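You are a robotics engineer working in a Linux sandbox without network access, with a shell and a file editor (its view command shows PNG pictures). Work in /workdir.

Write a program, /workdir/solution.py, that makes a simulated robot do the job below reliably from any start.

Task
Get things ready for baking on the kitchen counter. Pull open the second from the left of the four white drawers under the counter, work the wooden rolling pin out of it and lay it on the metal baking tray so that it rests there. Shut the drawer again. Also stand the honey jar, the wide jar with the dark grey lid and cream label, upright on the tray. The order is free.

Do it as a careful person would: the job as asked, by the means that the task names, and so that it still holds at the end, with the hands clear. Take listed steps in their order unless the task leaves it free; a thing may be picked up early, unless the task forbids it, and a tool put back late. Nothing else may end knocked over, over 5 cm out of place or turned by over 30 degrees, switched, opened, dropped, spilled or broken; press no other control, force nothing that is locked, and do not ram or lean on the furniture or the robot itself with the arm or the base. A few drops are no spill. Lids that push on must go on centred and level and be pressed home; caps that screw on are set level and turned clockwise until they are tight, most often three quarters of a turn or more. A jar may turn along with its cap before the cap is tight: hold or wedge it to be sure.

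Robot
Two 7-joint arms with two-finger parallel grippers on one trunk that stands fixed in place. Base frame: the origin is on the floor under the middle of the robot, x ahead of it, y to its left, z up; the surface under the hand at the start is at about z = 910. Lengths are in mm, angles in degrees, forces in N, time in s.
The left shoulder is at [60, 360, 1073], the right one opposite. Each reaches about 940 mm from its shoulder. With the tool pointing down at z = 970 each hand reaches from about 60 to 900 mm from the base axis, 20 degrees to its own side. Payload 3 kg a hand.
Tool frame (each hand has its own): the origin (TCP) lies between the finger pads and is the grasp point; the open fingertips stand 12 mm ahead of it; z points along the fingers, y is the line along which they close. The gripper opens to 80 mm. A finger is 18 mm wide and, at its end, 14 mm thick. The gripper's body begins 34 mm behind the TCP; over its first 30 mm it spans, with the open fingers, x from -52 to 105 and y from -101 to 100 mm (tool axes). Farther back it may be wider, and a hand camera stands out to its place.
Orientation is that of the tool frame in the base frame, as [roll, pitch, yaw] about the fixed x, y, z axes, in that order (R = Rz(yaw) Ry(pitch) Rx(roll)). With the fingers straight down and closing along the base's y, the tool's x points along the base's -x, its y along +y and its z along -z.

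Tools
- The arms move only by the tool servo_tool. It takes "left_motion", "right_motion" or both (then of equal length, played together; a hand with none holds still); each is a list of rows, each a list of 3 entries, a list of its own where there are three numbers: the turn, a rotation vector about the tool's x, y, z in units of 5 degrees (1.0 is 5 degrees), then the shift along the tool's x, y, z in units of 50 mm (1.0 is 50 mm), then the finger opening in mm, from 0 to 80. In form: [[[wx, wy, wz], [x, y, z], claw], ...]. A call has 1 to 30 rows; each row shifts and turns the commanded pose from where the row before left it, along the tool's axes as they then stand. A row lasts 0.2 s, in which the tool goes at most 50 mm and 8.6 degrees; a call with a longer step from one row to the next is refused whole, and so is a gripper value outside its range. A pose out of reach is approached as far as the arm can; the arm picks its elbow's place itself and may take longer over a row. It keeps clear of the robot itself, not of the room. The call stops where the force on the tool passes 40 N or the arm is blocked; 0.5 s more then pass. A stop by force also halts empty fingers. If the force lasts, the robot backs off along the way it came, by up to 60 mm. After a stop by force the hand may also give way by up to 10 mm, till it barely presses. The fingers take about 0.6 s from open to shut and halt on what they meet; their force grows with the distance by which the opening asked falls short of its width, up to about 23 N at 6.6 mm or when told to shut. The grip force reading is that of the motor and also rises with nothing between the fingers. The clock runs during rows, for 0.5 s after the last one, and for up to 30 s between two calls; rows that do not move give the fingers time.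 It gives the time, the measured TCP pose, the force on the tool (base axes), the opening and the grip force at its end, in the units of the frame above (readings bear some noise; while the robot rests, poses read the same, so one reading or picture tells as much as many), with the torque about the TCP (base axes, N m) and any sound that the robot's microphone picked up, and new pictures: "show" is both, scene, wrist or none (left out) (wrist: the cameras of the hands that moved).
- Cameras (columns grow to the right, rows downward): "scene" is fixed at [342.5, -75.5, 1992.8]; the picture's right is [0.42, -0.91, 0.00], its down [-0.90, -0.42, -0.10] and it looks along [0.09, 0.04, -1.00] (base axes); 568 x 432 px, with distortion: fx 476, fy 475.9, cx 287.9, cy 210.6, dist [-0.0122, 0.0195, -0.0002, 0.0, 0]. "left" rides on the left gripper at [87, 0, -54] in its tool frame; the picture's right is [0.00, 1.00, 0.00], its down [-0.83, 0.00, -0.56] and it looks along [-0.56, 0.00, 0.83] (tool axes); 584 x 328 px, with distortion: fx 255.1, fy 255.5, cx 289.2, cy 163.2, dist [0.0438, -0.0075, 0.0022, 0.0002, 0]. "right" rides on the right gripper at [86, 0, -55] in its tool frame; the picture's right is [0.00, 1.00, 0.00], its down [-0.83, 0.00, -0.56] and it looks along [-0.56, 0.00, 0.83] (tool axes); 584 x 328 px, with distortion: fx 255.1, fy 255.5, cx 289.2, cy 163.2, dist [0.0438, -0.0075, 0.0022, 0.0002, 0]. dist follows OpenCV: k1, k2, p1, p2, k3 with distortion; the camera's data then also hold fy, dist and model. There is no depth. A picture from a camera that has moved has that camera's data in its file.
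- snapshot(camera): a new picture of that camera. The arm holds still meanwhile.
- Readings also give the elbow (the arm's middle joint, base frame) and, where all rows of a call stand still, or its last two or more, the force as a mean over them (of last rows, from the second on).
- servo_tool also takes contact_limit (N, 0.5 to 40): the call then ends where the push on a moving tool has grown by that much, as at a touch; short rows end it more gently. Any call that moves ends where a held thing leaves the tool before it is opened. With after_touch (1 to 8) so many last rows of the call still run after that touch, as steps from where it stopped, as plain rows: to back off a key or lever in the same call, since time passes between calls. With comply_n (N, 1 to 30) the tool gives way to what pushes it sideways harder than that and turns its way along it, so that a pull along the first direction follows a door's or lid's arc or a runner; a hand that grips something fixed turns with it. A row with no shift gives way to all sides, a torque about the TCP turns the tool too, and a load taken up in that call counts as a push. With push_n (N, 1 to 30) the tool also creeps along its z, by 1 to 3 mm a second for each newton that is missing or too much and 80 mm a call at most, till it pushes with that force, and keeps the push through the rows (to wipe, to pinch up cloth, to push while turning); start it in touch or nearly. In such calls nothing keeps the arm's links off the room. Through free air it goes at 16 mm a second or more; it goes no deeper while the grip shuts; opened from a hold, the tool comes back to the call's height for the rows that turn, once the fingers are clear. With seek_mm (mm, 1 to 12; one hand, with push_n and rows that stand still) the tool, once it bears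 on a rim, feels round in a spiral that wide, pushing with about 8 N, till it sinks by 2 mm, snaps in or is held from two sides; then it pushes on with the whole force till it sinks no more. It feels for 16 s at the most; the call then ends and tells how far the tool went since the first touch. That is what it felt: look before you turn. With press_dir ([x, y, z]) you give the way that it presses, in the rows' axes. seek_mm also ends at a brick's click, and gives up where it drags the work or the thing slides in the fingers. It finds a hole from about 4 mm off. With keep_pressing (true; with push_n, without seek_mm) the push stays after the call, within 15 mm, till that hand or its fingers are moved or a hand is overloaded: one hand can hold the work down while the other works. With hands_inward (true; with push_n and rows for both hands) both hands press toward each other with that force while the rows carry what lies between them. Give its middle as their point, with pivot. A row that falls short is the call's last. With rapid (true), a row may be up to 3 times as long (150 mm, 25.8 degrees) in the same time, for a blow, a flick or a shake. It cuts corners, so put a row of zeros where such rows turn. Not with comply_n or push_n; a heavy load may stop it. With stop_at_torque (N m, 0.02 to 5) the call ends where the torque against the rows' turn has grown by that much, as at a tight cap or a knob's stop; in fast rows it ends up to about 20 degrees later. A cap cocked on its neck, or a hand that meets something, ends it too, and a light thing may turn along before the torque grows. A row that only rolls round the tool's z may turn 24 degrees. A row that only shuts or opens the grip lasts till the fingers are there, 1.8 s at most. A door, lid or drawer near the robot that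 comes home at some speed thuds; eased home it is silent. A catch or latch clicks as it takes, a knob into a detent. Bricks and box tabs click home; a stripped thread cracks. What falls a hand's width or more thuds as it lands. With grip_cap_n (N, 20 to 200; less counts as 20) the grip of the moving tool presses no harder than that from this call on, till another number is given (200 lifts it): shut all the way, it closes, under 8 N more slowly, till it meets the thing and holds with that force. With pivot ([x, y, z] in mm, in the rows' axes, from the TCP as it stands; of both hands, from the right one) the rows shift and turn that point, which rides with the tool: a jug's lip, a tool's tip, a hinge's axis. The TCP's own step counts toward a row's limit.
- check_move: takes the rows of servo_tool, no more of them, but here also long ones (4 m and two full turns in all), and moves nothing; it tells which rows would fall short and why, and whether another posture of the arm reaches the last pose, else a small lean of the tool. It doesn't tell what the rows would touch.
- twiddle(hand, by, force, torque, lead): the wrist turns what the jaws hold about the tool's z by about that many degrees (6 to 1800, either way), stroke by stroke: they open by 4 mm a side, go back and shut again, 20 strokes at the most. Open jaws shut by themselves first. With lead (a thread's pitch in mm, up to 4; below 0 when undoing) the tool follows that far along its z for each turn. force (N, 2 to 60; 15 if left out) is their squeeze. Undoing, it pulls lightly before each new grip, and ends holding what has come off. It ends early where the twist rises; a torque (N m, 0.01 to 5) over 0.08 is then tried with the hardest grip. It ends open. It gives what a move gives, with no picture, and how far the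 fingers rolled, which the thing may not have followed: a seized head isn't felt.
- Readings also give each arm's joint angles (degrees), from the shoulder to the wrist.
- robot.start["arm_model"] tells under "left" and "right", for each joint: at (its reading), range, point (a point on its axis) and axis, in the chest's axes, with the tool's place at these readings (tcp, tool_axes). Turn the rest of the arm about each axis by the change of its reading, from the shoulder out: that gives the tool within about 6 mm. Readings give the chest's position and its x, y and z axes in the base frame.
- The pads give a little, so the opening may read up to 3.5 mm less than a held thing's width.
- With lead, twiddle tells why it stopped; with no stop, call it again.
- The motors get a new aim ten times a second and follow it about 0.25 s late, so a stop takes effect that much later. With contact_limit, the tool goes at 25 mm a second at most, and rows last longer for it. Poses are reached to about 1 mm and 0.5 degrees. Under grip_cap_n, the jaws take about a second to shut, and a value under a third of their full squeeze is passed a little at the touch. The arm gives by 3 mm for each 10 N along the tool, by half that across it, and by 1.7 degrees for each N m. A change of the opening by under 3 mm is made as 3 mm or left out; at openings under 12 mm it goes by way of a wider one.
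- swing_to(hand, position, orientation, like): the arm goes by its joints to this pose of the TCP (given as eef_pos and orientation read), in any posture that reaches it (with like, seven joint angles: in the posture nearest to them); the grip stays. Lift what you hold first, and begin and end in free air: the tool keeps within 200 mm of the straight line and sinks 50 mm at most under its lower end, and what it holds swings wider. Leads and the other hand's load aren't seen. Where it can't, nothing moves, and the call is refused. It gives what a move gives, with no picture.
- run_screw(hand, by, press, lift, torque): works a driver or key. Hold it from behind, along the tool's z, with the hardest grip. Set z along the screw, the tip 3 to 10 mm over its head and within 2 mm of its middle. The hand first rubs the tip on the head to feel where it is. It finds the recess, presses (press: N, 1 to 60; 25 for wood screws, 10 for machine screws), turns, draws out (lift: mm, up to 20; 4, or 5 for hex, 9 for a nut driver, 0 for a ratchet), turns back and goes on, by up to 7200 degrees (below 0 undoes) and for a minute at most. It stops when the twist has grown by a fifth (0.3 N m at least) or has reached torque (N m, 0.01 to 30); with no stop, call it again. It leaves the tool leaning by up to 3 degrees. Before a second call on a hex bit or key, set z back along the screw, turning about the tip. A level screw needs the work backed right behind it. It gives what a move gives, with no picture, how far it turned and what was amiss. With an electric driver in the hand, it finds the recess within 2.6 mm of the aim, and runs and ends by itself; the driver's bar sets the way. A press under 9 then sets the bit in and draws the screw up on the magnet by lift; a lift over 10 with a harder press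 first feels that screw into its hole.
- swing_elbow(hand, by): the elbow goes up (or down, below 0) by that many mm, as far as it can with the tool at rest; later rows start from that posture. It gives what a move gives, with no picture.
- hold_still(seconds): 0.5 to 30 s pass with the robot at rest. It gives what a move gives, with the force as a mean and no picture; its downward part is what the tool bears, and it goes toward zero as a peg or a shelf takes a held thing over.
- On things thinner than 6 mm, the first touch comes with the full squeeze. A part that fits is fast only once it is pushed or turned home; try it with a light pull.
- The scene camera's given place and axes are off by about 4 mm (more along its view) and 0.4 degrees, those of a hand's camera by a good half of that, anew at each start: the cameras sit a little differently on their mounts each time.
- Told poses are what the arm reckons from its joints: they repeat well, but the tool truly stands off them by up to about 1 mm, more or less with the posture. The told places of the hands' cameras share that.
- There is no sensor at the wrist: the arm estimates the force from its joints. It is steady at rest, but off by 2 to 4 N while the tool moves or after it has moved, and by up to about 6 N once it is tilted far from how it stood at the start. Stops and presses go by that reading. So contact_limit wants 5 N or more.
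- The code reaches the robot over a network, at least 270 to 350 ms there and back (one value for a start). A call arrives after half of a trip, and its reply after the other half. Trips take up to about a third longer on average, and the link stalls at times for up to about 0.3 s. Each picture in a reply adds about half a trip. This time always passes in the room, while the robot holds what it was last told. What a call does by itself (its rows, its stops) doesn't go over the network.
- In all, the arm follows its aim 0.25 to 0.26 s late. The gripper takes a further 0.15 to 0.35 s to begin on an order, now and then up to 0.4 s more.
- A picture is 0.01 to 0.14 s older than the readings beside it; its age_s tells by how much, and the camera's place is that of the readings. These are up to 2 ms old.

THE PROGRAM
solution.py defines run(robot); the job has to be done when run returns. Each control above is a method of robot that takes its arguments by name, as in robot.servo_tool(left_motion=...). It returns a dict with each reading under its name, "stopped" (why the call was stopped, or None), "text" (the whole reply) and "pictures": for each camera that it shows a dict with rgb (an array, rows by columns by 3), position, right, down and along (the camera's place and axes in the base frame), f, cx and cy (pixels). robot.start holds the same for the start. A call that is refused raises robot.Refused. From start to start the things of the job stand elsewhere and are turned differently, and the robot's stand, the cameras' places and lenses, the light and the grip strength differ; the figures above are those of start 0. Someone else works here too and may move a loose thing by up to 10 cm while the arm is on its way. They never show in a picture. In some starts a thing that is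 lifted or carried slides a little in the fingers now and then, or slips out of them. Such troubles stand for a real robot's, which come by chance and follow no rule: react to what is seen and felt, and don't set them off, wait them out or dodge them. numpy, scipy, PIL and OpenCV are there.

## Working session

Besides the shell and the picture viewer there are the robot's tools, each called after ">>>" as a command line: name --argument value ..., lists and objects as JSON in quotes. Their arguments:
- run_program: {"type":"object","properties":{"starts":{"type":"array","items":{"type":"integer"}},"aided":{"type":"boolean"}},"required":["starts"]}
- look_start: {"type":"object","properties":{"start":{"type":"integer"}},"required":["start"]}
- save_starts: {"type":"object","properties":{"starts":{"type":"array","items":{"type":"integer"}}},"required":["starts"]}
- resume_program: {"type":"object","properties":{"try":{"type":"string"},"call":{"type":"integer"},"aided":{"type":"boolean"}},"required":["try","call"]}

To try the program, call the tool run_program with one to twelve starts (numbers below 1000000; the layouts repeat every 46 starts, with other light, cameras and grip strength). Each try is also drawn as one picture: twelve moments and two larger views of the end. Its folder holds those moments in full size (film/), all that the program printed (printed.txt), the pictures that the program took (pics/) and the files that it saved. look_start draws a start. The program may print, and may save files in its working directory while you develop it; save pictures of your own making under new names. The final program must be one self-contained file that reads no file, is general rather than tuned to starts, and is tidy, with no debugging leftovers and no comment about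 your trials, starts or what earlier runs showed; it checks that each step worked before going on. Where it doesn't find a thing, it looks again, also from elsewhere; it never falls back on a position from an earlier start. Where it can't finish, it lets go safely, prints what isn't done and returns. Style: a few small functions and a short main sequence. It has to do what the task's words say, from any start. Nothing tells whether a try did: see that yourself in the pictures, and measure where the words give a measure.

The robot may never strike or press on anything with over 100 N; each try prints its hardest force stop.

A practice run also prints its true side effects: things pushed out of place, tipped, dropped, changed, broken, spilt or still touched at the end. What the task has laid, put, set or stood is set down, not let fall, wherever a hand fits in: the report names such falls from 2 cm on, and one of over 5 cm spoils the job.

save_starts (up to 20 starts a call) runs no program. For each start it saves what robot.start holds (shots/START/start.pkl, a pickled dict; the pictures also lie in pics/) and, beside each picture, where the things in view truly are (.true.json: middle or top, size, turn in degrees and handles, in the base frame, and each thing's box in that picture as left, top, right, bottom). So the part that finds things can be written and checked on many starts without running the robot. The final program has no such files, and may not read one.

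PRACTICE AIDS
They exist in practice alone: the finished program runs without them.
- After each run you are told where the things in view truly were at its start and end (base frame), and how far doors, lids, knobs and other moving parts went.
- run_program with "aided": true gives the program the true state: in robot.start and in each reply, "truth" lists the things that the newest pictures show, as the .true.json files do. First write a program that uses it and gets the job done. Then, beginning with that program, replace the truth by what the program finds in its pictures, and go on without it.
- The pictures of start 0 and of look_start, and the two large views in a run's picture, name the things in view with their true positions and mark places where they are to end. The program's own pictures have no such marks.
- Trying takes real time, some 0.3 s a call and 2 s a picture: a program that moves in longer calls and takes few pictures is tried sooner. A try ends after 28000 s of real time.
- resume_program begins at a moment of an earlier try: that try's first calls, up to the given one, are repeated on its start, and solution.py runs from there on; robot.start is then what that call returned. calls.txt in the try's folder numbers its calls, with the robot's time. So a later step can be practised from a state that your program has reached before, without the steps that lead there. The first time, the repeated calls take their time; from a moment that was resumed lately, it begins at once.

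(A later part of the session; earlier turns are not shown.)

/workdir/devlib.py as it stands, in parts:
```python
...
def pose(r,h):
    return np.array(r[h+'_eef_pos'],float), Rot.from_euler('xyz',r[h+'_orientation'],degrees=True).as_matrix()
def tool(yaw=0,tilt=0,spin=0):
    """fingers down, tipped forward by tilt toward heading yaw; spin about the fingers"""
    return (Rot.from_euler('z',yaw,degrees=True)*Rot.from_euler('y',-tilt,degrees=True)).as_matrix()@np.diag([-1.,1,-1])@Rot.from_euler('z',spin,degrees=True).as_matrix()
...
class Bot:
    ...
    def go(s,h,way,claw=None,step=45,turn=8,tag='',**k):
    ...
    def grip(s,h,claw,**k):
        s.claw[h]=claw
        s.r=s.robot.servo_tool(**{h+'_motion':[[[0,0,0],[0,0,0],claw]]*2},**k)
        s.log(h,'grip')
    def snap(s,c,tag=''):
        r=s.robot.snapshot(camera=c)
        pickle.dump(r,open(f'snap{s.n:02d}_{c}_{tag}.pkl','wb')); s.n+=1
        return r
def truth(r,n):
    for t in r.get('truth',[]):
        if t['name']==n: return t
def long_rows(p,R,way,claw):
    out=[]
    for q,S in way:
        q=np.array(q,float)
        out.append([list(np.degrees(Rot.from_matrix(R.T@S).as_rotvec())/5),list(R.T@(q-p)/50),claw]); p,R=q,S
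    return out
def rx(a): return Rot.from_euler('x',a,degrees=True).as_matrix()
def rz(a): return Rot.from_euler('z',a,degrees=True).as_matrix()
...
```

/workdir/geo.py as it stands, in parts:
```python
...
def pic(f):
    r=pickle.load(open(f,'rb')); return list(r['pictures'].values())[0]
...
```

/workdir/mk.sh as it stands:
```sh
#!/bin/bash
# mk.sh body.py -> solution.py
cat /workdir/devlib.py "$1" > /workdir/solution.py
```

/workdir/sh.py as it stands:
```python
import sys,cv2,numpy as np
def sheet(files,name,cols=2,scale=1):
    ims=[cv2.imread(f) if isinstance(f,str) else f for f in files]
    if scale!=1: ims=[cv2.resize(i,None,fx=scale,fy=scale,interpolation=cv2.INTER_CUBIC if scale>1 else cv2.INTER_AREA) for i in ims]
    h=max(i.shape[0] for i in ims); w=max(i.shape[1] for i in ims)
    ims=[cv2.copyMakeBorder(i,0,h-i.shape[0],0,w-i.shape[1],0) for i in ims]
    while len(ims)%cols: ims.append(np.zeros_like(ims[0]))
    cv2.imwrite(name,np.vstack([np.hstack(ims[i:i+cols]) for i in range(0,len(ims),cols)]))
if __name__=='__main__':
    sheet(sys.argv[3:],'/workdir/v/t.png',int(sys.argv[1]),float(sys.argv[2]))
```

```bash
cd /workdir; cat $(ls -d runs/* | tail -1)/printed.txt | cut -c1-1500 | head -8
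```

```text
 left 2.5 [329.8, 600.3, 1250.9] [-179.8, 0.1, -150.0] F [2.3, -0.1, -1.0] gap 80.1 0.0 q [-15.3, -37.1, -18.2, 125.1, -10.7, 90.5, -0.1] el [-70.9, 351.2, 1372.1] None
 right 6.4 [330.9, -599.0, 1249.2] [180.0, 0.2, 149.9] F [-1.4, 0.3, -0.3] gap 80.1 0.1 q [-11.5, -38.0, -20.5, 125.3, -12.4, 90.7, 2.0] el [-77.0, -361.9, 1370.0] None
K [468. 163. 760.] -0.0
{'stopped': None, 'text': "right hand would fall short: row 13, 14, 15, 16, 17 (row 13: the arm would meet the robot's body; short by 17.0 mm and 0.0 degrees; no clear posture reaches the last pose from here)", 'right hand would fall short': "row 13, 14, 15, 16, 17 (row 13: the arm would meet the robot's body; short by 17.0 mm and 0.0 degrees; no clear posture reaches the last pose from here)", 'truth': [{'name': 'second counter drawer', 'centre': [671.0, 163.0, 731.0], 'handles': [[468.0, 163.0, 760.0]], 'moves': 'slides', 'axis': [-1.0, 0.0, 0.0], 'now': 0.0, 'shut_open': [0.0, 370.0]}, {'name': 'baking tray', 'centre': [623.0, 52.0, 922.0], 'size': [300.0, 220.0, 25.0], 'yaw': -44.0, 'tilt': 0, 'foot_top_z': [910.0, 935.0]}, {'name': 'jar of honey', 'centre': [864.0, -160.0, 962.0], 'size': [68.0, 68.0, 105.0], 'yaw': 19.0, 'tilt': 0, 'foot_top_z': [910.0, 1015.0]}], 'pictures': {}}
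right 56 -30 right hand would fall short: row 13, 14, 15, 16, 17 (row 13: the arm would meet the robot's body; short by 17.0 mm and 0.0 degrees; no clear posture reaches the last pose from here)
right 56 0 right hand would fall short: row 12, 13, 14, 15, 16, 17 (row 12: the arm would meet the robot's body; short by 23.0 mm and 0.0 degrees; no clear posture reaches the last pose from here; it does with the tool turned by [0.0, 30.0, 0.0] degrees about the base axes)
right 56 30 right hand would fall short: row 10, 11, 12, 13, 14, 15, 16, 17 (row 10: the arm would meet the robot's body; short by 25.0 mm and 0.0 degrees; no clear posture reaches the last pose from here)
right 56 60 right hand would fall short: row 3, 4, 5, 6, 7, 8, 9, 10, 11, 12, 13, 14, 15, 16, 17 (row 3: the arm would meet the robot's body; short by 75.0 mm and 19.0 degrees; no clear posture reaches the last pose from here)
```

```bash
cd /workdir; cat > e3.py <<'E'
import re
def run(robot):
    b=Bot(robot)
    d=truth(robot.start,'second counter drawer')
    k=np.array(d['handles'][0]); u=-np.array(d['axis']); u/=np.linalg.norm(u); yaw=np.degrees(np.arctan2(u[1],u[0]))
    b.log=lambda *a:0
    b.go('left',[((330,500,1250),tool(20,0))]); b.go('right',[((330,-500,1250),tool(-20,0))])
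    print('K',k,yaw)
    for h,sg in (('right',1),('left',-1)):
        p,R=pose(b.r,h); out=[]
        for th in (58,):
          for psi in (-45,-30,-15,0,15,30):
            T=rz(yaw)@rx(sg*psi)@tool(0,th)
            T0=rz(yaw)@rx(sg*psi/2)@tool(0,th/2)
            way=[(k-u*90+[0,0,380],tool(yaw,0)),(k-u*90+[0,0,200],T0),(k-u*80+[0,0,40],T),(k-u*40,T),(k,T)]+[(k-u*s,T) for s in range(25,376,25)]
            r=robot.check_move(**{h+'_motion':long_rows(p,R,way,50)})
            m=re.search(r'\(row (\d+): ([^;]*);',r['text'])
            out.append(f"{psi}:"+(f"{(int(m[1])-6)*25} {m[2][:14]}" if m else r['text'][:40]))
        print(h,' | '.join(out))
E
./mk.sh e3.py
```

```text
(no output)
```

>>> run_program --starts '[26,9,18,29,15,1,7,33]' --aided true

```text
start 26: the program ran to its end; ended at 9 s after 14 calls; force stops 0; side effects: none; picture: runs/006_start26/film.png
truly, at the start (base frame, mm): second counter drawer middle [671.0, 13.0, 731.0], slid to 0.0 (shut 0.0, open 370.0); baking tray middle [634.0, -102.0, 922.0], turned 155.0 degrees; jar of honey middle [870.0, -298.0, 962.0], turned 171.0 degrees; jug of lemonade middle [943.0, 140.0, 995.0], turned 110.0 degrees; rice cooker lever middle [683.0, -612.0, 974.0], slid to -0.0 (shut 0.0, open 16.0); cumin jar middle [880.0, -180.0, 955.0], turned -75.0 degrees; rice cooker lid middle [840.0, -590.0, 1135.0], turned -90.0 degrees; tin of peas middle [970.0, 5.0, 952.0], turned -75.0 degrees; bottle of vanilla essence middle [900.0, -100.0, 965.0], turned -75.0 degrees; third counter drawer middle [671.0, -302.0, 731.0], slid to 0.0 (shut 0.0, open 370.0); bottle of soy sauce middle [960.0, -310.0, 1027.0], turned -75.0 degrees; rice cooker pot middle [840.0, -590.0,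 1033.0], turned -90.0 degrees
truly, at the end (base frame, mm): second counter drawer middle [671.0, 13.0, 731.0], slid to 0.0 (shut 0.0, open 370.0); baking tray middle [634.0, -102.0, 922.0], turned 155.0 degrees; jar of honey middle [870.0, -298.0, 962.0], turned 171.0 degrees
truly, parts that move: second counter drawer slides from 0 (shut) to 370 (open) mm: 0 at the start, 0 to 0 on the way, 0 at the end; rice cooker lever slides from 0 (shut) to 16 (open) mm: -0 at the start, -0 to -0 on the way, -0 at the end; third counter drawer slides from 0 (shut) to 370 (open) mm: 0 at the start, 0 to 0 on the way, 0 at the end
K [468.  13. 760.] -0.0
right -45:175 the arm would  | -30:175 the arm would  | -15:125 the arm would  | 0:100 the arm would  | 15:100 the arm would  | 30:-75 joint 6 at its
left -45:175 the arm would  | -30:175 the arm would  | -15:125 the arm would  | 0:100 the arm would  | 15:100 the arm would  | 30:-75 joint 6 at its

start 9: the program ran to its end; ended at 10 s after 14 calls; force stops 0; side effects: none; picture: runs/006_start9/film.png
truly, at the start (base frame, mm): second counter drawer middle [671.0, 112.0, 731.0], slid to 0.0 (shut 0.0, open 370.0); baking tray middle [571.0, -122.0, 922.0], turned 82.0 degrees; jar of honey middle [854.0, -202.0, 962.0], turned 79.0 degrees; rice cooker lever middle [683.0, -512.0, 974.0], slid to -0.0 (shut 0.0, open 16.0); rice cooker lid middle [840.0, -490.0, 1135.0], turned -90.0 degrees; rice cooker pot middle [840.0, -490.0, 1033.0], turned -90.0 degrees; rice cooker middle [834.0, -491.0, 1005.0], turned -82.0 degrees
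truly, at the end (base frame, mm): second counter drawer middle [671.0, 112.0, 731.0], slid to 0.0 (shut 0.0, open 370.0); baking tray middle [571.0, -122.0, 922.0], turned 82.0 degrees; jar of honey middle [854.0, -202.0, 962.0], turned 79.0 degrees; rice cooker lever middle [683.0, -512.0, 974.0], slid to -0.0 (shut 0.0, open 16.0)
truly, parts that move: second counter drawer slides from 0 (shut) to 370 (open) mm: 0 at the start, 0 to 0 on the way, 0 at the end; rice cooker lever slides from 0 (shut) to 16 (open) mm: -0 at the start, -0 to -0 on the way, -0 at the end
K [468. 112. 760.] -0.0
right -45:175 the arm would  | -30:175 the arm would  | -15:175 the arm would  | 0:125 the arm would  | 15:100 the arm would  | 30:75 the arm would 
left -45:175 the arm would  | -30:175 the arm would  | -15:175 the arm would  | 0:-50 joint 6 at its | 15:-50 the arm would  | 30:-75 joint 2, 5 at

start 18: the program ran to its end; ended at 9 s after 14 calls; force stops 0; side effects: none; picture: runs/006_start18/film.png
truly, at the start (base frame, mm): second counter drawer middle [721.0, 212.0, 731.0], slid to 0.0 (shut 0.0, open 370.0); baking tray middle [738.0, 6.0, 922.0], turned -91.0 degrees; jar of honey middle [907.0, -83.0, 962.0], turned 71.0 degrees
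truly, at the end (base frame, mm): second counter drawer middle [721.0, 212.0, 731.0], slid to 0.0 (shut 0.0, open 370.0); baking tray middle [738.0, 6.0, 922.0], turned -91.0 degrees; jar of honey middle [907.0, -83.0, 962.0], turned 71.0 degrees
truly, parts that move: second counter drawer slides from 0 (shut) to 370 (open) mm: 0 at the start, 0 to 0 on the way, 0 at the end
K [518. 212. 760.] -0.0
right -45:100 the arm would  | -30:125 the arm would  | -15:200 the arm would  | 0:225 the arm would  | 15:175 the arm would  | 30:125 the arm would 
left -45:225 the arm would  | -30:150 the arm would  | -15:125 joint 5, 7 at  | 0:-75 joint 5, 7 at  | 15:-75 the arm would  | 30:-75 joint 5, 7 at

start 29: the program ran to its end; ended at 8 s after 14 calls; force stops 0; side effects: none; picture: runs/006_start29/film.png
truly, at the start (base frame, mm): second counter drawer middle [721.0, -38.0, 731.0], slid to 0.0 (shut 0.0, open 370.0); baking tray middle [693.0, -199.0, 922.0], turned -23.0 degrees; jar of honey middle [930.0, -310.0, 962.0], turned -75.0 degrees; rice cooker lever middle [733.0, -662.0, 974.0], slid to -0.0 (shut 0.0, open 16.0)
truly, at the end (base frame, mm): second counter drawer middle [721.0, -38.0, 731.0], slid to 0.0 (shut 0.0, open 370.0); baking tray middle [693.0, -199.0, 922.0], turned -23.0 degrees; jar of honey middle [930.0, -310.0, 962.0], turned -75.0 degrees
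truly, parts that move: second counter drawer slides from 0 (shut) to 370 (open) mm: 0 at the start, 0 to 0 on the way, 0 at the end; rice cooker lever slides from 0 (shut) to 16 (open) mm: -0 at the start, -0 to -0 on the way, -0 at the end
K [518. -38. 760.] -0.0
right -45:225 the arm would  | -30:225 the arm would  | -15:225 the arm would  | 0:150 the arm would  | 15:-75 joint 5, 7 at  | 30:-75 the arm would 
left -45:225 the arm would  | -30:225 the arm would  | -15:225 the arm would  | 0:175 the arm would  | 15:150 the arm would  | 30:-75 the arm would

start 15: the program ran to its end; ended at 11 s after 14 calls; force stops 0; side effects: none; picture: runs/006_start15/film.png
truly, at the start (base frame, mm): second counter drawer middle [771.0, 13.0, 731.0], slid to 0.0 (shut 0.0, open 370.0); baking tray middle [727.0, -157.0, 922.0], turned -140.0 degrees; jar of honey middle [980.0, -260.0, 962.0], turned -75.0 degrees
truly, at the end (base frame, mm): second counter drawer middle [771.0, 13.0, 731.0], slid to 0.0 (shut 0.0, open 370.0); baking tray middle [727.0, -157.0, 922.0], turned -140.0 degrees; jar of honey middle [980.0, -260.0, 962.0], turned -75.0 degrees
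truly, parts that move: second counter drawer slides from 0 (shut) to 370 (open) mm: 0 at the start, 0 to 0 on the way, 0 at the end
K [568.  13. 760.] -0.0
right -45:275 the arm would  | -30:275 the arm would  | -15:275 joint 2, 7 at  | 0:275 the arm would  | 15:200 the arm would  | 30:-50 joint 2, 5 at 
left -45:275 the arm would  | -30:275 the arm would  | -15:275 the arm would  | 0:200 the arm would  | 15:125 the arm would  | 30:-50 joint 2, 5 at

start 1: the program ran to its end; ended at 10 s after 14 calls; force stops 0; side effects: none; picture: runs/006_start1/film.png
truly, at the start (base frame, mm): second counter drawer middle [748.0, 271.0, 731.0], slid to 0.0 (shut 0.0, open 370.0); baking tray middle [810.0, 75.0, 922.0], turned -49.0 degrees; jar of honey middle [916.0, 319.0, 962.0], turned 48.0 degrees; jug of lemonade middle [850.0, 554.0, 995.0], turned 155.0 degrees
truly, at the end (base frame, mm): second counter drawer middle [748.0, 271.0, 731.0], slid to 0.0 (shut 0.0, open 370.0); baking tray middle [810.0, 75.0, 922.0], turned -49.0 degrees; jar of honey middle [916.0, 319.0, 962.0], turned 48.0 degrees
truly, parts that move: second counter drawer slides from 0 (shut) to 370 (open) mm: 0 at the start, 0 to 0 on the way, 0 at the end
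K [605. 128. 760.] 45.0
right -45:every row is in reach | -30:200 joint 5, 7 at  | -15:25 joint 2, 5 at  | 0:-50 joint 5 at its | 15:every row is in reach | 30:every row is in reach
left -45:every row is in reach | -30:every row is in reach | -15:every row is in reach | 0:every row is in reach | 15:325 the arm would  | 30:225 the arm would

start 7: the program ran to its end; ended at 9 s after 14 calls; force stops 0; side effects: none; picture: runs/006_start7/film.png
truly, at the start (base frame, mm): second counter drawer middle [660.0, -430.0, 731.0], slid to 0.0 (shut 0.0, open 370.0); baking tray middle [588.0, -491.0, 922.0], turned -138.0 degrees; jar of honey middle [530.0, -802.0, 962.0], turned 152.0 degrees
truly, at the end (base frame, mm): second counter drawer middle [660.0, -430.0, 731.0], slid to 0.0 (shut 0.0, open 370.0); baking tray middle [588.0, -491.0, 922.0], turned -138.0 degrees; jar of honey middle [530.0, -802.0, 962.0], turned 152.0 degrees
truly, parts that move: second counter drawer slides from 0 (shut) to 370 (open) mm: 0 at the start, 0 to 0 on the way, 0 at the end
K [ 517. -287.  760.] -45.0
right -45:325 the arm would  | -30:325 the arm would  | -15:350 the arm would  | 0:275 the arm would  | 15:200 the arm would  | 30:175 the arm would 
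left -45:275 the arm would  | -30:300 the arm would  | -15:every row is in reach | 0:225 joint 5, 7 at  | 15:75 joint 2, 5 at  | 30:50 joint 5 at its

start 33: the program ran to its end; ended at 8 s after 14 calls; force stops 0; side effects: none; picture: runs/006_start33/film.png
truly, at the start (base frame, mm): second counter drawer middle [660.0, -359.0, 731.0], slid to 0.0 (shut 0.0, open 370.0); baking tray middle [521.0, -380.0, 922.0], turned 140.0 degrees; jar of honey middle [567.0, -686.0, 962.0], turned 147.0 degrees; rice cooker lid middle [354.0, -905.0, 1135.0], turned -135.0 degrees; rice cooker lever middle [227.0, -810.0, 974.0], slid to -0.0 (shut 0.0, open 16.0); rice cooker pot middle [354.0, -905.0, 1033.0], turned -135.0 degrees; cumin jar middle [672.0, -643.0, 955.0], turned -120.0 degrees; rice cooker middle [349.0, -901.0, 1005.0], turned -127.0 degrees; bottle of soy sauce middle [637.0, -792.0, 1027.0], turned -120.0 degrees; jar of instant coffee middle [714.0, -714.0, 972.0], turned -120.0 degrees; bottle of vanilla essence middle [743.0, -601.0, 965.0], turned -120.0 degrees; third counter drawer middle [437.0, -582.0, 731.0], slid to 0.0 (shut 0.0, open 370.0)
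truly, at the end (base frame, mm): second counter drawer middle [660.0, -359.0, 731.0], slid to 0.0 (shut 0.0, open 370.0); baking tray middle [521.0, -380.0, 922.0], turned 140.0 degrees; jar of honey middle [567.0, -686.0, 962.0], turned 147.0 degrees; rice cooker lid middle [354.0, -905.0, 1135.0], turned -135.0 degrees; rice cooker lever middle [227.0, -810.0, 974.0], slid to -0.0 (shut 0.0, open 16.0)
truly, parts that move: second counter drawer slides from 0 (shut) to 370 (open) mm: 0 at the start, 0 to 0 on the way, 0 at the end; rice cooker lever slides from 0 (shut) to 16 (open) mm: -0 at the start, -0 to -0 on the way, -0 at the end; third counter drawer slides from 0 (shut) to 370 (open) mm: 0 at the start, 0 to 0 on the way, 0 at the end
K [ 517. -216.  760.] -45.0
right -45:325 the arm would  | -30:325 the arm would  | -15:350 the arm would  | 0:250 the arm would  | 15:175 the arm would  | 30:175 joint 5, 6 at 
left -45:275 the arm would  | -30:300 the arm would  | -15:275 joint 5, 7 at  | 0:100 joint 5, 7 at  | 15:-50 joint 5 at its | 30:100 joint 5 at its
```

```bash
cd /workdir; cat > e4.py <<'E'
import re
def run(robot):
    b=Bot(robot)
    d=truth(robot.start,'second counter drawer')
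    k=np.array(d['handles'][0]); k[2]=0; u=-np.array(d['axis']); u/=np.linalg.norm(u); yaw=np.degrees(np.arctan2(u[1],u[0]))
    K=lambda x,y,z: k+rz(yaw)@[x,y,z]
    lg=b.log
    b.log=lambda h,tag='': (lg(h,tag) if b.r['stopped'] or tag.startswith('!') else None)
    def fits(h,way):
        return 'every row' in robot.check_move(**{h+'_motion':long_rows(*pose(b.r,h),way,50)})['text']
    sg={'right':-1,'left':1}
    def park(h): b.go(h,[((330,520*sg[h],1250),tool(20*sg[h],0))],claw=80)
    b.go('left',[((290,300,1130),tool(0,8))]); b.go('right',[((290,-300,1130),tool(0,8))])
    b.snap('left','front'); b.snap('right','front'); b.snap('scene','first')
    h='right' if K(300,-250,0)[1]<100 else 'left'; o='left' if h=='right' else 'right'
    park(o)
    b.go(h,[(K(30,-150,1270),tool(yaw,0))]); b.snap(h,'top')
    b.go(h,[(K(170,-280,1250),tool(yaw,0))]); b.snap(h,'top')
    j=truth(robot.start,'jar of honey')['centre']
    S=np.array([60,360*sg[h],0.]); hd=np.degrees(np.arctan2(j[1]-S[1],j[0]-S[0]))
    T=tool(hd,52,-179 if h=='right' else 179)
    P=np.array([j[0],j[1],1003])-T[:,2]*130
    b.go(h,[(K(100,-250,1250),tool(hd,20,-90 if h=='right' else 90)),(P,T)],tag='!jar'); b.snap(h,'jar')
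    b.go(h,[(K(100,-250,1250),tool(hd,20,-90 if h=='right' else 90))])
    park(h)
    done=False
    for h,psi in [('right',15),('left',-15),('right',30),('left',-30),('right',0),('left',0)]:
        T=rz(yaw)@rx(-psi)@tool(0,58); T0=rz(yaw)@rx(-psi/2)@tool(0,29)
        way=[(K(-90,0,1140),tool(yaw,0)),(K(-90,0,960),T0),(K(-90,0,800),T),(K(-40,0,760),T),(K(0,0,760),T),(K(-145,0,760),T)]
        up=rz(yaw)@rx(-psi)@[0,0,1.]
        out=[(K(-145,0,760)+up*110,T),(K(-145,0,960),T0),(K(-90,0,900),tool(yaw,0))]
        if fits(h,way+out): done=True; break
    print('knob by',h,psi,done)
    if not done: return
    b.go(h,way[:3],claw=56); b.snap(h,'knob')
    b.go(h,way[3:5],step=25); b.grip(h,0); b.go(h,way[5:],step=20,tag='!pull'); b.grip(h,56)
    b.go(h,out[:2]); b.go(h,out[2:],claw=0); b.snap(h,'half')
    smax=355
    while min(K(23-smax,y,0)[0] for y in (-157,157))<198: smax-=1
    T=tool(yaw,0)
    way=[(K(-145+68,0,880),T),(K(-145+68,0,814),T),(K(-smax+50,0,814),T),(K(-smax+62,0,814),T),(K(-smax+62,0,900),T)]
    if not fits(h,way):
        park(h); h='left' if h=='right' else 'right'; way=[(K(-90,0,1140),T)]+way; print('hook by',h,fits(h,way))
    b.go(h,way[:-3],claw=0,step=30); b.go(h,way[-3:-2],step=18,tag='!hook'); b.go(h,way[-2:],step=30)
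    b.go(h,[(K(-smax+230,0,1010),tool(yaw,-20))],claw=80); r=b.snap(h,'pin')
    b.go(h,[(K(-smax+210,0,880),tool(yaw,0))],claw=80); r=b.snap(h,'pin')
    b.snap('scene','open')
    p=truth(r,'rolling pin'); d=truth(r,'second counter drawer')
    print('smax',smax,d['now'],'PIN',(rz(-yaw)@(np.array(p['centre'])-K(-d['now'],0,0))).round(),(p['yaw']-yaw)%180-90,p['size'])
E
./mk.sh e4.py
```

```text
(no output)
```

>>> run_program --starts '[0,1,7]' --aided true

```text
start 0: the program ran to its end; ended at 60 s after 36 calls; force stops 0; side effects: none; picture: runs/007_start0/film.png
truly, at the start (base frame, mm): second counter drawer middle [671.0, 163.0, 731.0], slid to 0.0 (shut 0.0, open 370.0); baking tray middle [623.0, 52.0, 922.0], turned -44.0 degrees; jar of honey middle [864.0, -160.0, 962.0], turned 19.0 degrees; rice cooker lid middle [840.0, -440.0, 1135.0], turned -90.0 degrees; rice cooker lever middle [683.0, -462.0, 974.0], slid to -0.0 (shut 0.0, open 16.0); rice cooker pot middle [840.0, -440.0, 1033.0], turned -90.0 degrees; rice cooker middle [834.0, -441.0, 1005.0], turned -82.0 degrees; jug of lemonade middle [943.0, 290.0, 995.0], turned 110.0 degrees
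truly, at the end (base frame, mm): second counter drawer middle [379.0, 163.0, 731.0], slid to 291.7 (shut 0.0, open 370.0); rolling pin middle [470.0, 180.0, 724.0], turned 89.0 degrees; baking tray middle [623.0, 52.0, 922.0], turned -44.0 degrees; jar of honey middle [864.0, -160.0, 962.0], turned 19.0 degrees
truly, parts that move: second counter drawer slides from 0 (shut) to 370 (open) mm: 0 at the start, 0 to 291.7 on the way, 291.7 at the end; rice cooker lever slides from 0 (shut) to 16 (open) mm: -0 at the start, -0 to -0 on the way, -0 at the end; third counter drawer slides from 0 (shut) to 370 (open) mm: 0 at the start, 0 to 0 on the way, 0 at the end; first counter drawer slides from 0 (shut) to 370 (open) mm: 0 at the start, 0 to 0 on the way, 0 at the end; second counter door turns from 0 (shut) to 100 (open) degrees: 0 at the start, 0 to 0 on the way, 0 at the end
!jar right 20.4 [764.5, -185.4, 1083.0] [-179.2, -52.1, 12.6] F [0.3, -1.1, -0.2] gap 80.1 0.1 q [-0.8, 19.1, 9.3, 111.6, -48.4, -3.5, -136.9] el [240.8, -348.9, 1345.0] None
knob by left -30 True
!pull left 41.0 [323.4, 163.5, 758.9] [132.6, 47.2, 141.4] F [2.9, -3.3, -4.0] gap 25.5 23.2 q [-31.9, -72.9, 129.2, 165.1, -7.2, -2.1, 96.6] el [-176.1, 138.1, 1115.8] None
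!hook left 53.5 [225.9, 162.9, 812.5] [-179.9, 0.0, 180.0] F [0.8, -0.1, 0.2] gap 0.0 16.4 q [-16.9, -17.7, 89.8, 173.7, 71.2, 18.7, 2.6] el [-8.0, 253.0, 1373.9] None
smax 293 291.7 PIN [294.  17. 724.] -1.0 [46.0, 360.0, 46.0]

start 1: the program ran to its end; ended at 53 s after 34 calls; force stops 0; side effects: none; picture: runs/007_start1/film.png
truly, at the start (base frame, mm): second counter drawer middle [748.0, 271.0, 731.0], slid to 0.0 (shut 0.0, open 370.0); baking tray middle [810.0, 75.0, 922.0], turned -49.0 degrees; jar of honey middle [916.0, 319.0, 962.0], turned 48.0 degrees; jug of lemonade middle [850.0, 554.0, 995.0], turned 155.0 degrees
truly, at the end (base frame, mm): second counter drawer middle [498.0, 21.0, 731.0], slid to 354.5 (shut 0.0, open 370.0); rolling pin middle [571.0, 65.0, 724.0], turned 145.0 degrees; baking tray middle [810.0, 75.0, 922.0], turned -49.0 degrees; jar of honey middle [916.0, 319.0, 962.0], turned 48.0 degrees
truly, parts that move: second counter drawer slides from 0 (shut) to 370 (open) mm: 0 at the start, 0 to 354.5 on the way, 354.5 at the end; third counter drawer slides from 0 (shut) to 370 (open) mm: 0 at the start, 0 to 0 on the way, 0 at the end; first counter drawer slides from 0 (shut) to 370 (open) mm: 0 at the start, 0 to 0 on the way, 0 at the end; second counter door turns from 0 (shut) to 100 (open) degrees: 0 at the start, 0 to 0 on the way, 0 at the end
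!jar left 15.2 [689.5, 65.6, 1255.7] [-179.8, 0.8, -140.2] F [2.1, 0.3, -1.0] gap 80.0 0.1 q [17.1, 44.3, 26.8, 26.1, -20.5, 111.1, 69.0] el [310.1, 244.2, 1248.1] None
knob by left -15 True
!pull left 35.0 [502.4, 25.8, 759.2] [153.1, 54.5, -157.4] F [1.4, 1.0, -2.5] gap 25.4 40.0 q [100.7, 65.8, -50.9, 111.1, -8.4, 47.0, 104.2] el [65.2, 44.1, 1155.0] None
!hook left 47.1 [388.6, -87.4, 814.9] [-179.9, -0.4, -135.0] F [2.3, 1.8, -1.4] gap 0.0 30.9 q [89.5, 31.7, -34.0, 124.2, 33.4, 33.0, 75.7] el [108.2, 136.1, 1306.0] None
smax 355 354.5 PIN [286. -21. 724.] 10.0 [46.0, 360.0, 46.0]

start 7: the program ran to its end; ended at 58 s after 33 calls; force stops 0; side effects: none; picture: runs/007_start7/film.png
truly, at the start (base frame, mm): second counter drawer middle [660.0, -430.0, 731.0], slid to 0.0 (shut 0.0, open 370.0); baking tray middle [588.0, -491.0, 922.0], turned -138.0 degrees; jar of honey middle [530.0, -802.0, 962.0], turned 152.0 degrees
truly, at the end (base frame, mm): second counter drawer middle [436.0, -206.0, 731.0], slid to 317.6 (shut 0.0, open 370.0); rolling pin middle [432.0, -284.0, 724.0], turned -140.0 degrees; baking tray middle [588.0, -491.0, 922.0], turned -138.0 degrees; jar of honey middle [530.0, -802.0, 962.0], turned 152.0 degrees
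truly, parts that move: second counter drawer slides from 0 (shut) to 370 (open) mm: 0 at the start, 0 to 317.6 on the way, 317.6 at the end; rice cooker lever slides from 0 (shut) to 16 (open) mm: -0 at the start, -0 to -0 on the way, -0 at the end; third counter drawer slides from 0 (shut) to 370 (open) mm: 0 at the start, 0 to 0 on the way, 0 at the end; first counter drawer slides from 0 (shut) to 370 (open) mm: 0 at the start, 0 to 0 on the way, 0 at the end; second counter door turns from 0 (shut) to 100 (open) degrees: 0 at the start, 0 to 0 on the way, 0 at the end
!jar right 19.4 [455.7, -732.0, 1083.6] [-178.5, -52.1, -45.2] F [-0.3, 1.7, -0.3] gap 80.1 0.0 q [-11.5, -8.2, -41.6, 132.4, -120.7, -4.8, -68.2] el [65.0, -416.9, 1395.0] None
knob by right 15 True
!pull right 37.6 [414.3, -184.2, 760.0] [-153.0, 55.0, 157.6] F [1.2, 2.7, -0.6] gap 25.5 37.0 q [-57.1, -70.3, 124.9, 145.5, 17.0, 27.1, 91.4] el [-53.2, -59.9, 1134.7] None
!hook right 49.9 [327.2, -97.8, 813.7] [179.5, 0.2, 135.0] F [0.9, -0.8, -1.1] gap 0.0 28.1 q [-6.1, 10.8, 43.4, 158.9, -31.1, 14.7, 111.9] el [182.9, -316.1, 1372.1] None
smax 317 317.6 PIN [255. -58. 724.] -5.0 [46.0, 360.0, 46.0]
```

```bash
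cd /workdir; cat > shp.py <<'E'
import sys,cv2,glob
from geo import *
from sh import sheet
ims=[]
for f in sys.argv[3:]:
    im=pic(f)['rgb'][...,::-1].copy(); cv2.putText(im,f.split('/')[1]+' '+f.split('/')[2][4:-4],(4,14),0,0.45,(0,255,255)); ims.append(im)
sheet(ims,'v/t.png',int(sys.argv[1]),float(sys.argv[2]))
E
python3 shp.py 3 1 runs/007_start0/*top.pkl runs/007_start0/*jar.pkl runs/007_start7/*front.pkl runs/007_start7/*knob.pkl runs/007_start{0,1,7}/*_pin.pkl
```

```text
(no output)
```

View /workdir/v/t.png

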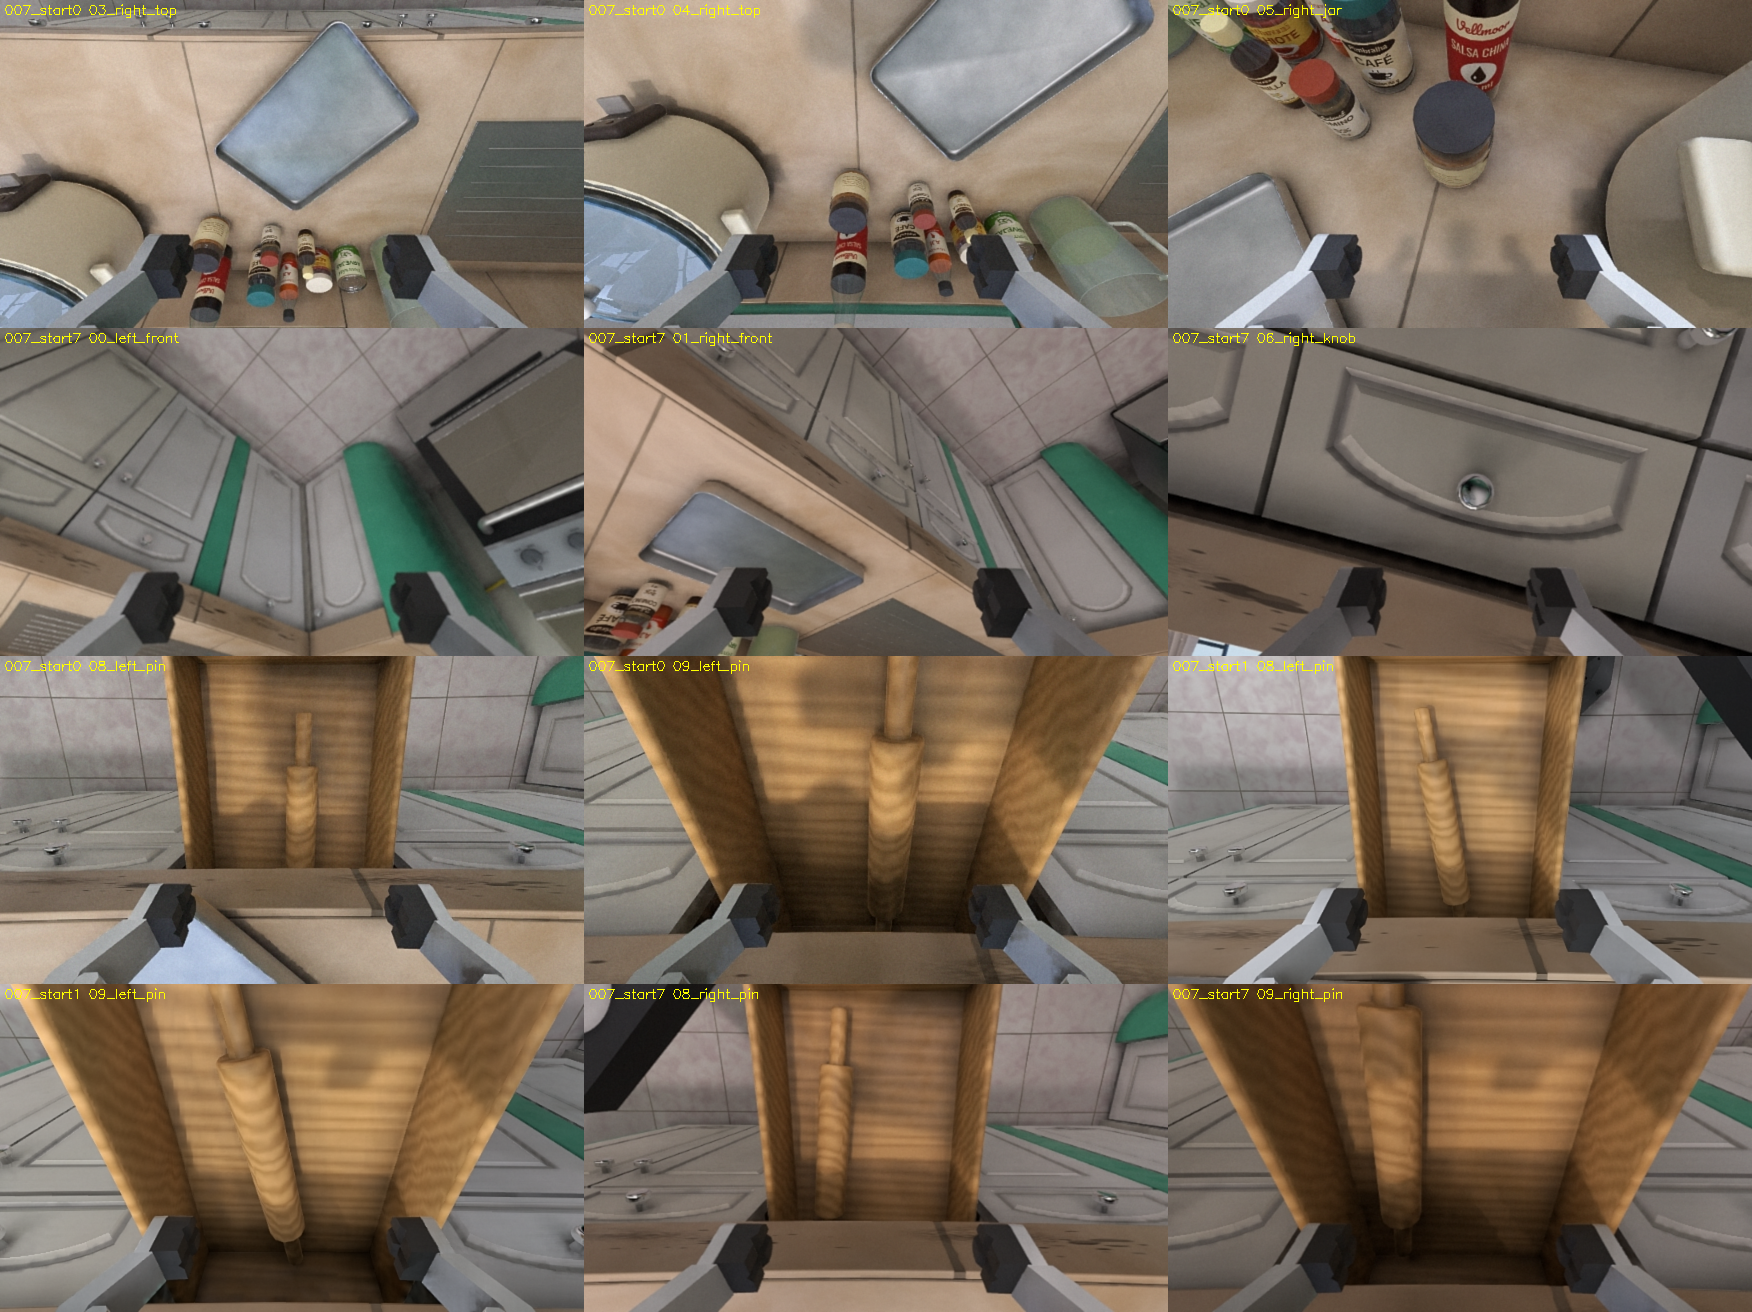

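```bash
cd /workdir; cat > e5.py <<'E'
def run(robot):
    b=Bot(robot)
    d=truth(robot.start,'second counter drawer')
    k=np.array(d['handles'][0]); k[2]=0; u=-np.array(d['axis']); u/=np.linalg.norm(u); yaw=np.degrees(np.arctan2(u[1],u[0]))
    K=lambda x,y,z: k+rz(yaw)@[x,y,z]
    lg=b.log
    b.log=lambda h,tag='': (lg(h,tag) if b.r['stopped'] or tag.startswith('!') else None)
    def fits(h,way):
        return 'every row' in robot.check_move(**{h+'_motion':long_rows(*pose(b.r,h),way,50)})['text']
    sg={'right':-1,'left':1}
    SH={h:np.array([60,360*sg[h],0.]) for h in sg}
    def swing(h,p,T,like=(0,-20,0,120,0,80,0)):
        try: b.r=robot.swing_to(hand=h,position=list(p),orientation=list(Rot.from_matrix(T).as_euler('xyz',degrees=True)),like=list(like))
        except robot.Refused as e:
            print('swing refused',e); b.go(h,[(p,T)])
    def near(h,p,lim):
        v=(p-SH[h])*[1,1,0]; n=np.linalg.norm(v); return p-v*max(0,1-lim/n)
    def park(h): swing(h,(330,520*sg[h],1250),tool(20*sg[h],0))
    b.go('left',[((290,300,1130),tool(0,8))]); b.go('right',[((290,-300,1130),tool(0,8))])
    b.snap('left','front'); b.snap('right','front')
    j=np.array(truth(robot.start,'jar of honey')['centre']); t=np.array(truth(robot.start,'baking tray')['centre'])
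    h=min(sg,key=lambda h:np.linalg.norm(j-SH[h])); o='left' if h=='right' else 'right'
    p=near(o,K(100,-150+430*sg[o],1300),580); v=t-p
    swing(o,p,tool(np.degrees(np.arctan2(v[1],v[0])),12))
    b.go(h,[(near(h,K(30,-150,1270),650),tool(yaw,0))]); b.snap(h,'top')
    b.go(h,[(near(h,K(120,-230,1250),720),tool(yaw,14))]); b.snap(h,'top')
    b.go(h,[(near(h,K(120,-450,1250),720),tool(yaw,14))]); b.snap(h,'top'); b.snap(o,'side')
    hd=np.degrees(np.arctan2(j[1]-SH[h][1],j[0]-60))
    T=tool(hd,52,180)
    P=np.array([j[0],j[1],1005])
    swing(h,P-T[:,2]*170+[0,0,60],T,(0,10,0,100,0,20,-180)); b.snap(h,'jar')
    b.go(h,[(P-T[:,2]*75,T)],tag='!jar'); b.snap(h,'jar'); b.snap(o,'side')
    b.go(h,[(P-T[:,2]*170+[0,0,100],T)])
    park(h); park(o)
    done=False
    for h,psi in [('right',15),('left',-15),('right',30),('left',-30),('right',0),('left',0)]:
        T=rz(yaw)@rx(-psi)@tool(0,58); T0=rz(yaw)@rx(-psi/2)@tool(0,29)
        way=[(K(-90,0,1140),tool(yaw,0)),(K(-90,0,960),T0),(K(-90,0,800),T),(K(-40,0,760),T),(K(0,0,760),T),(K(-145,0,760),T)]
        up=rz(yaw)@rx(-psi)@[0,0,1.]
        out=[(K(-145,0,760)+up*110,T),(K(-145,0,960),T0),(K(-90,0,900),tool(yaw,0))]
        if fits(h,way+out): done=True; break
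    print('knob by',h,psi,done)
    if not done: return
    b.go(h,way[:3],claw=56); b.snap(h,'knob')
    b.go(h,way[3:5],step=25); b.grip(h,0); b.go(h,way[5:],step=20); F=b.r[h+'_contact_force']; b.grip(h,56)
    b.go(h,out[:2]); b.go(h,out[2:],claw=0); b.snap(h,'half')
    smax=355
    while min(K(23-smax,y,0)[0] for y in (-157,157))<198: smax-=1
    T=tool(yaw,0)
    way=[(K(-145+68,0,880),T),(K(-145+68,0,814),T),(K(-smax+50,0,814),T),(K(-smax+62,0,814),T),(K(-smax+62,0,900),T)]
    if not fits(h,way):
        b.go(h,[(K(-90,0,1140),T)]); park(h); h='left' if h=='right' else 'right'; way=[(K(-90,0,1140),T)]+way; print('hook by',h,fits(h,way))
    b.go(h,way[:-3],claw=0,step=30); b.go(h,way[-3:-2],step=18); b.go(h,way[-2:],step=30)
    b.go(h,[(K(-smax+190,0,1000),tool(yaw,-10))],claw=80); r=b.snap(h,'pin')
    b.go(h,[(K(-smax+190,0,880),tool(yaw,0))],claw=80); r=b.snap(h,'pin')
    p=truth(r,'rolling pin'); d=truth(r,'second counter drawer')
    print('F',F,'smax',smax,d['now'],'PIN',(rz(-yaw)@(np.array(p['centre'])-K(-d['now'],0,0))).round(),(p['yaw']-yaw)%180-90,p['size'])
E
./mk.sh e5.py
```

```text
(no output)
```

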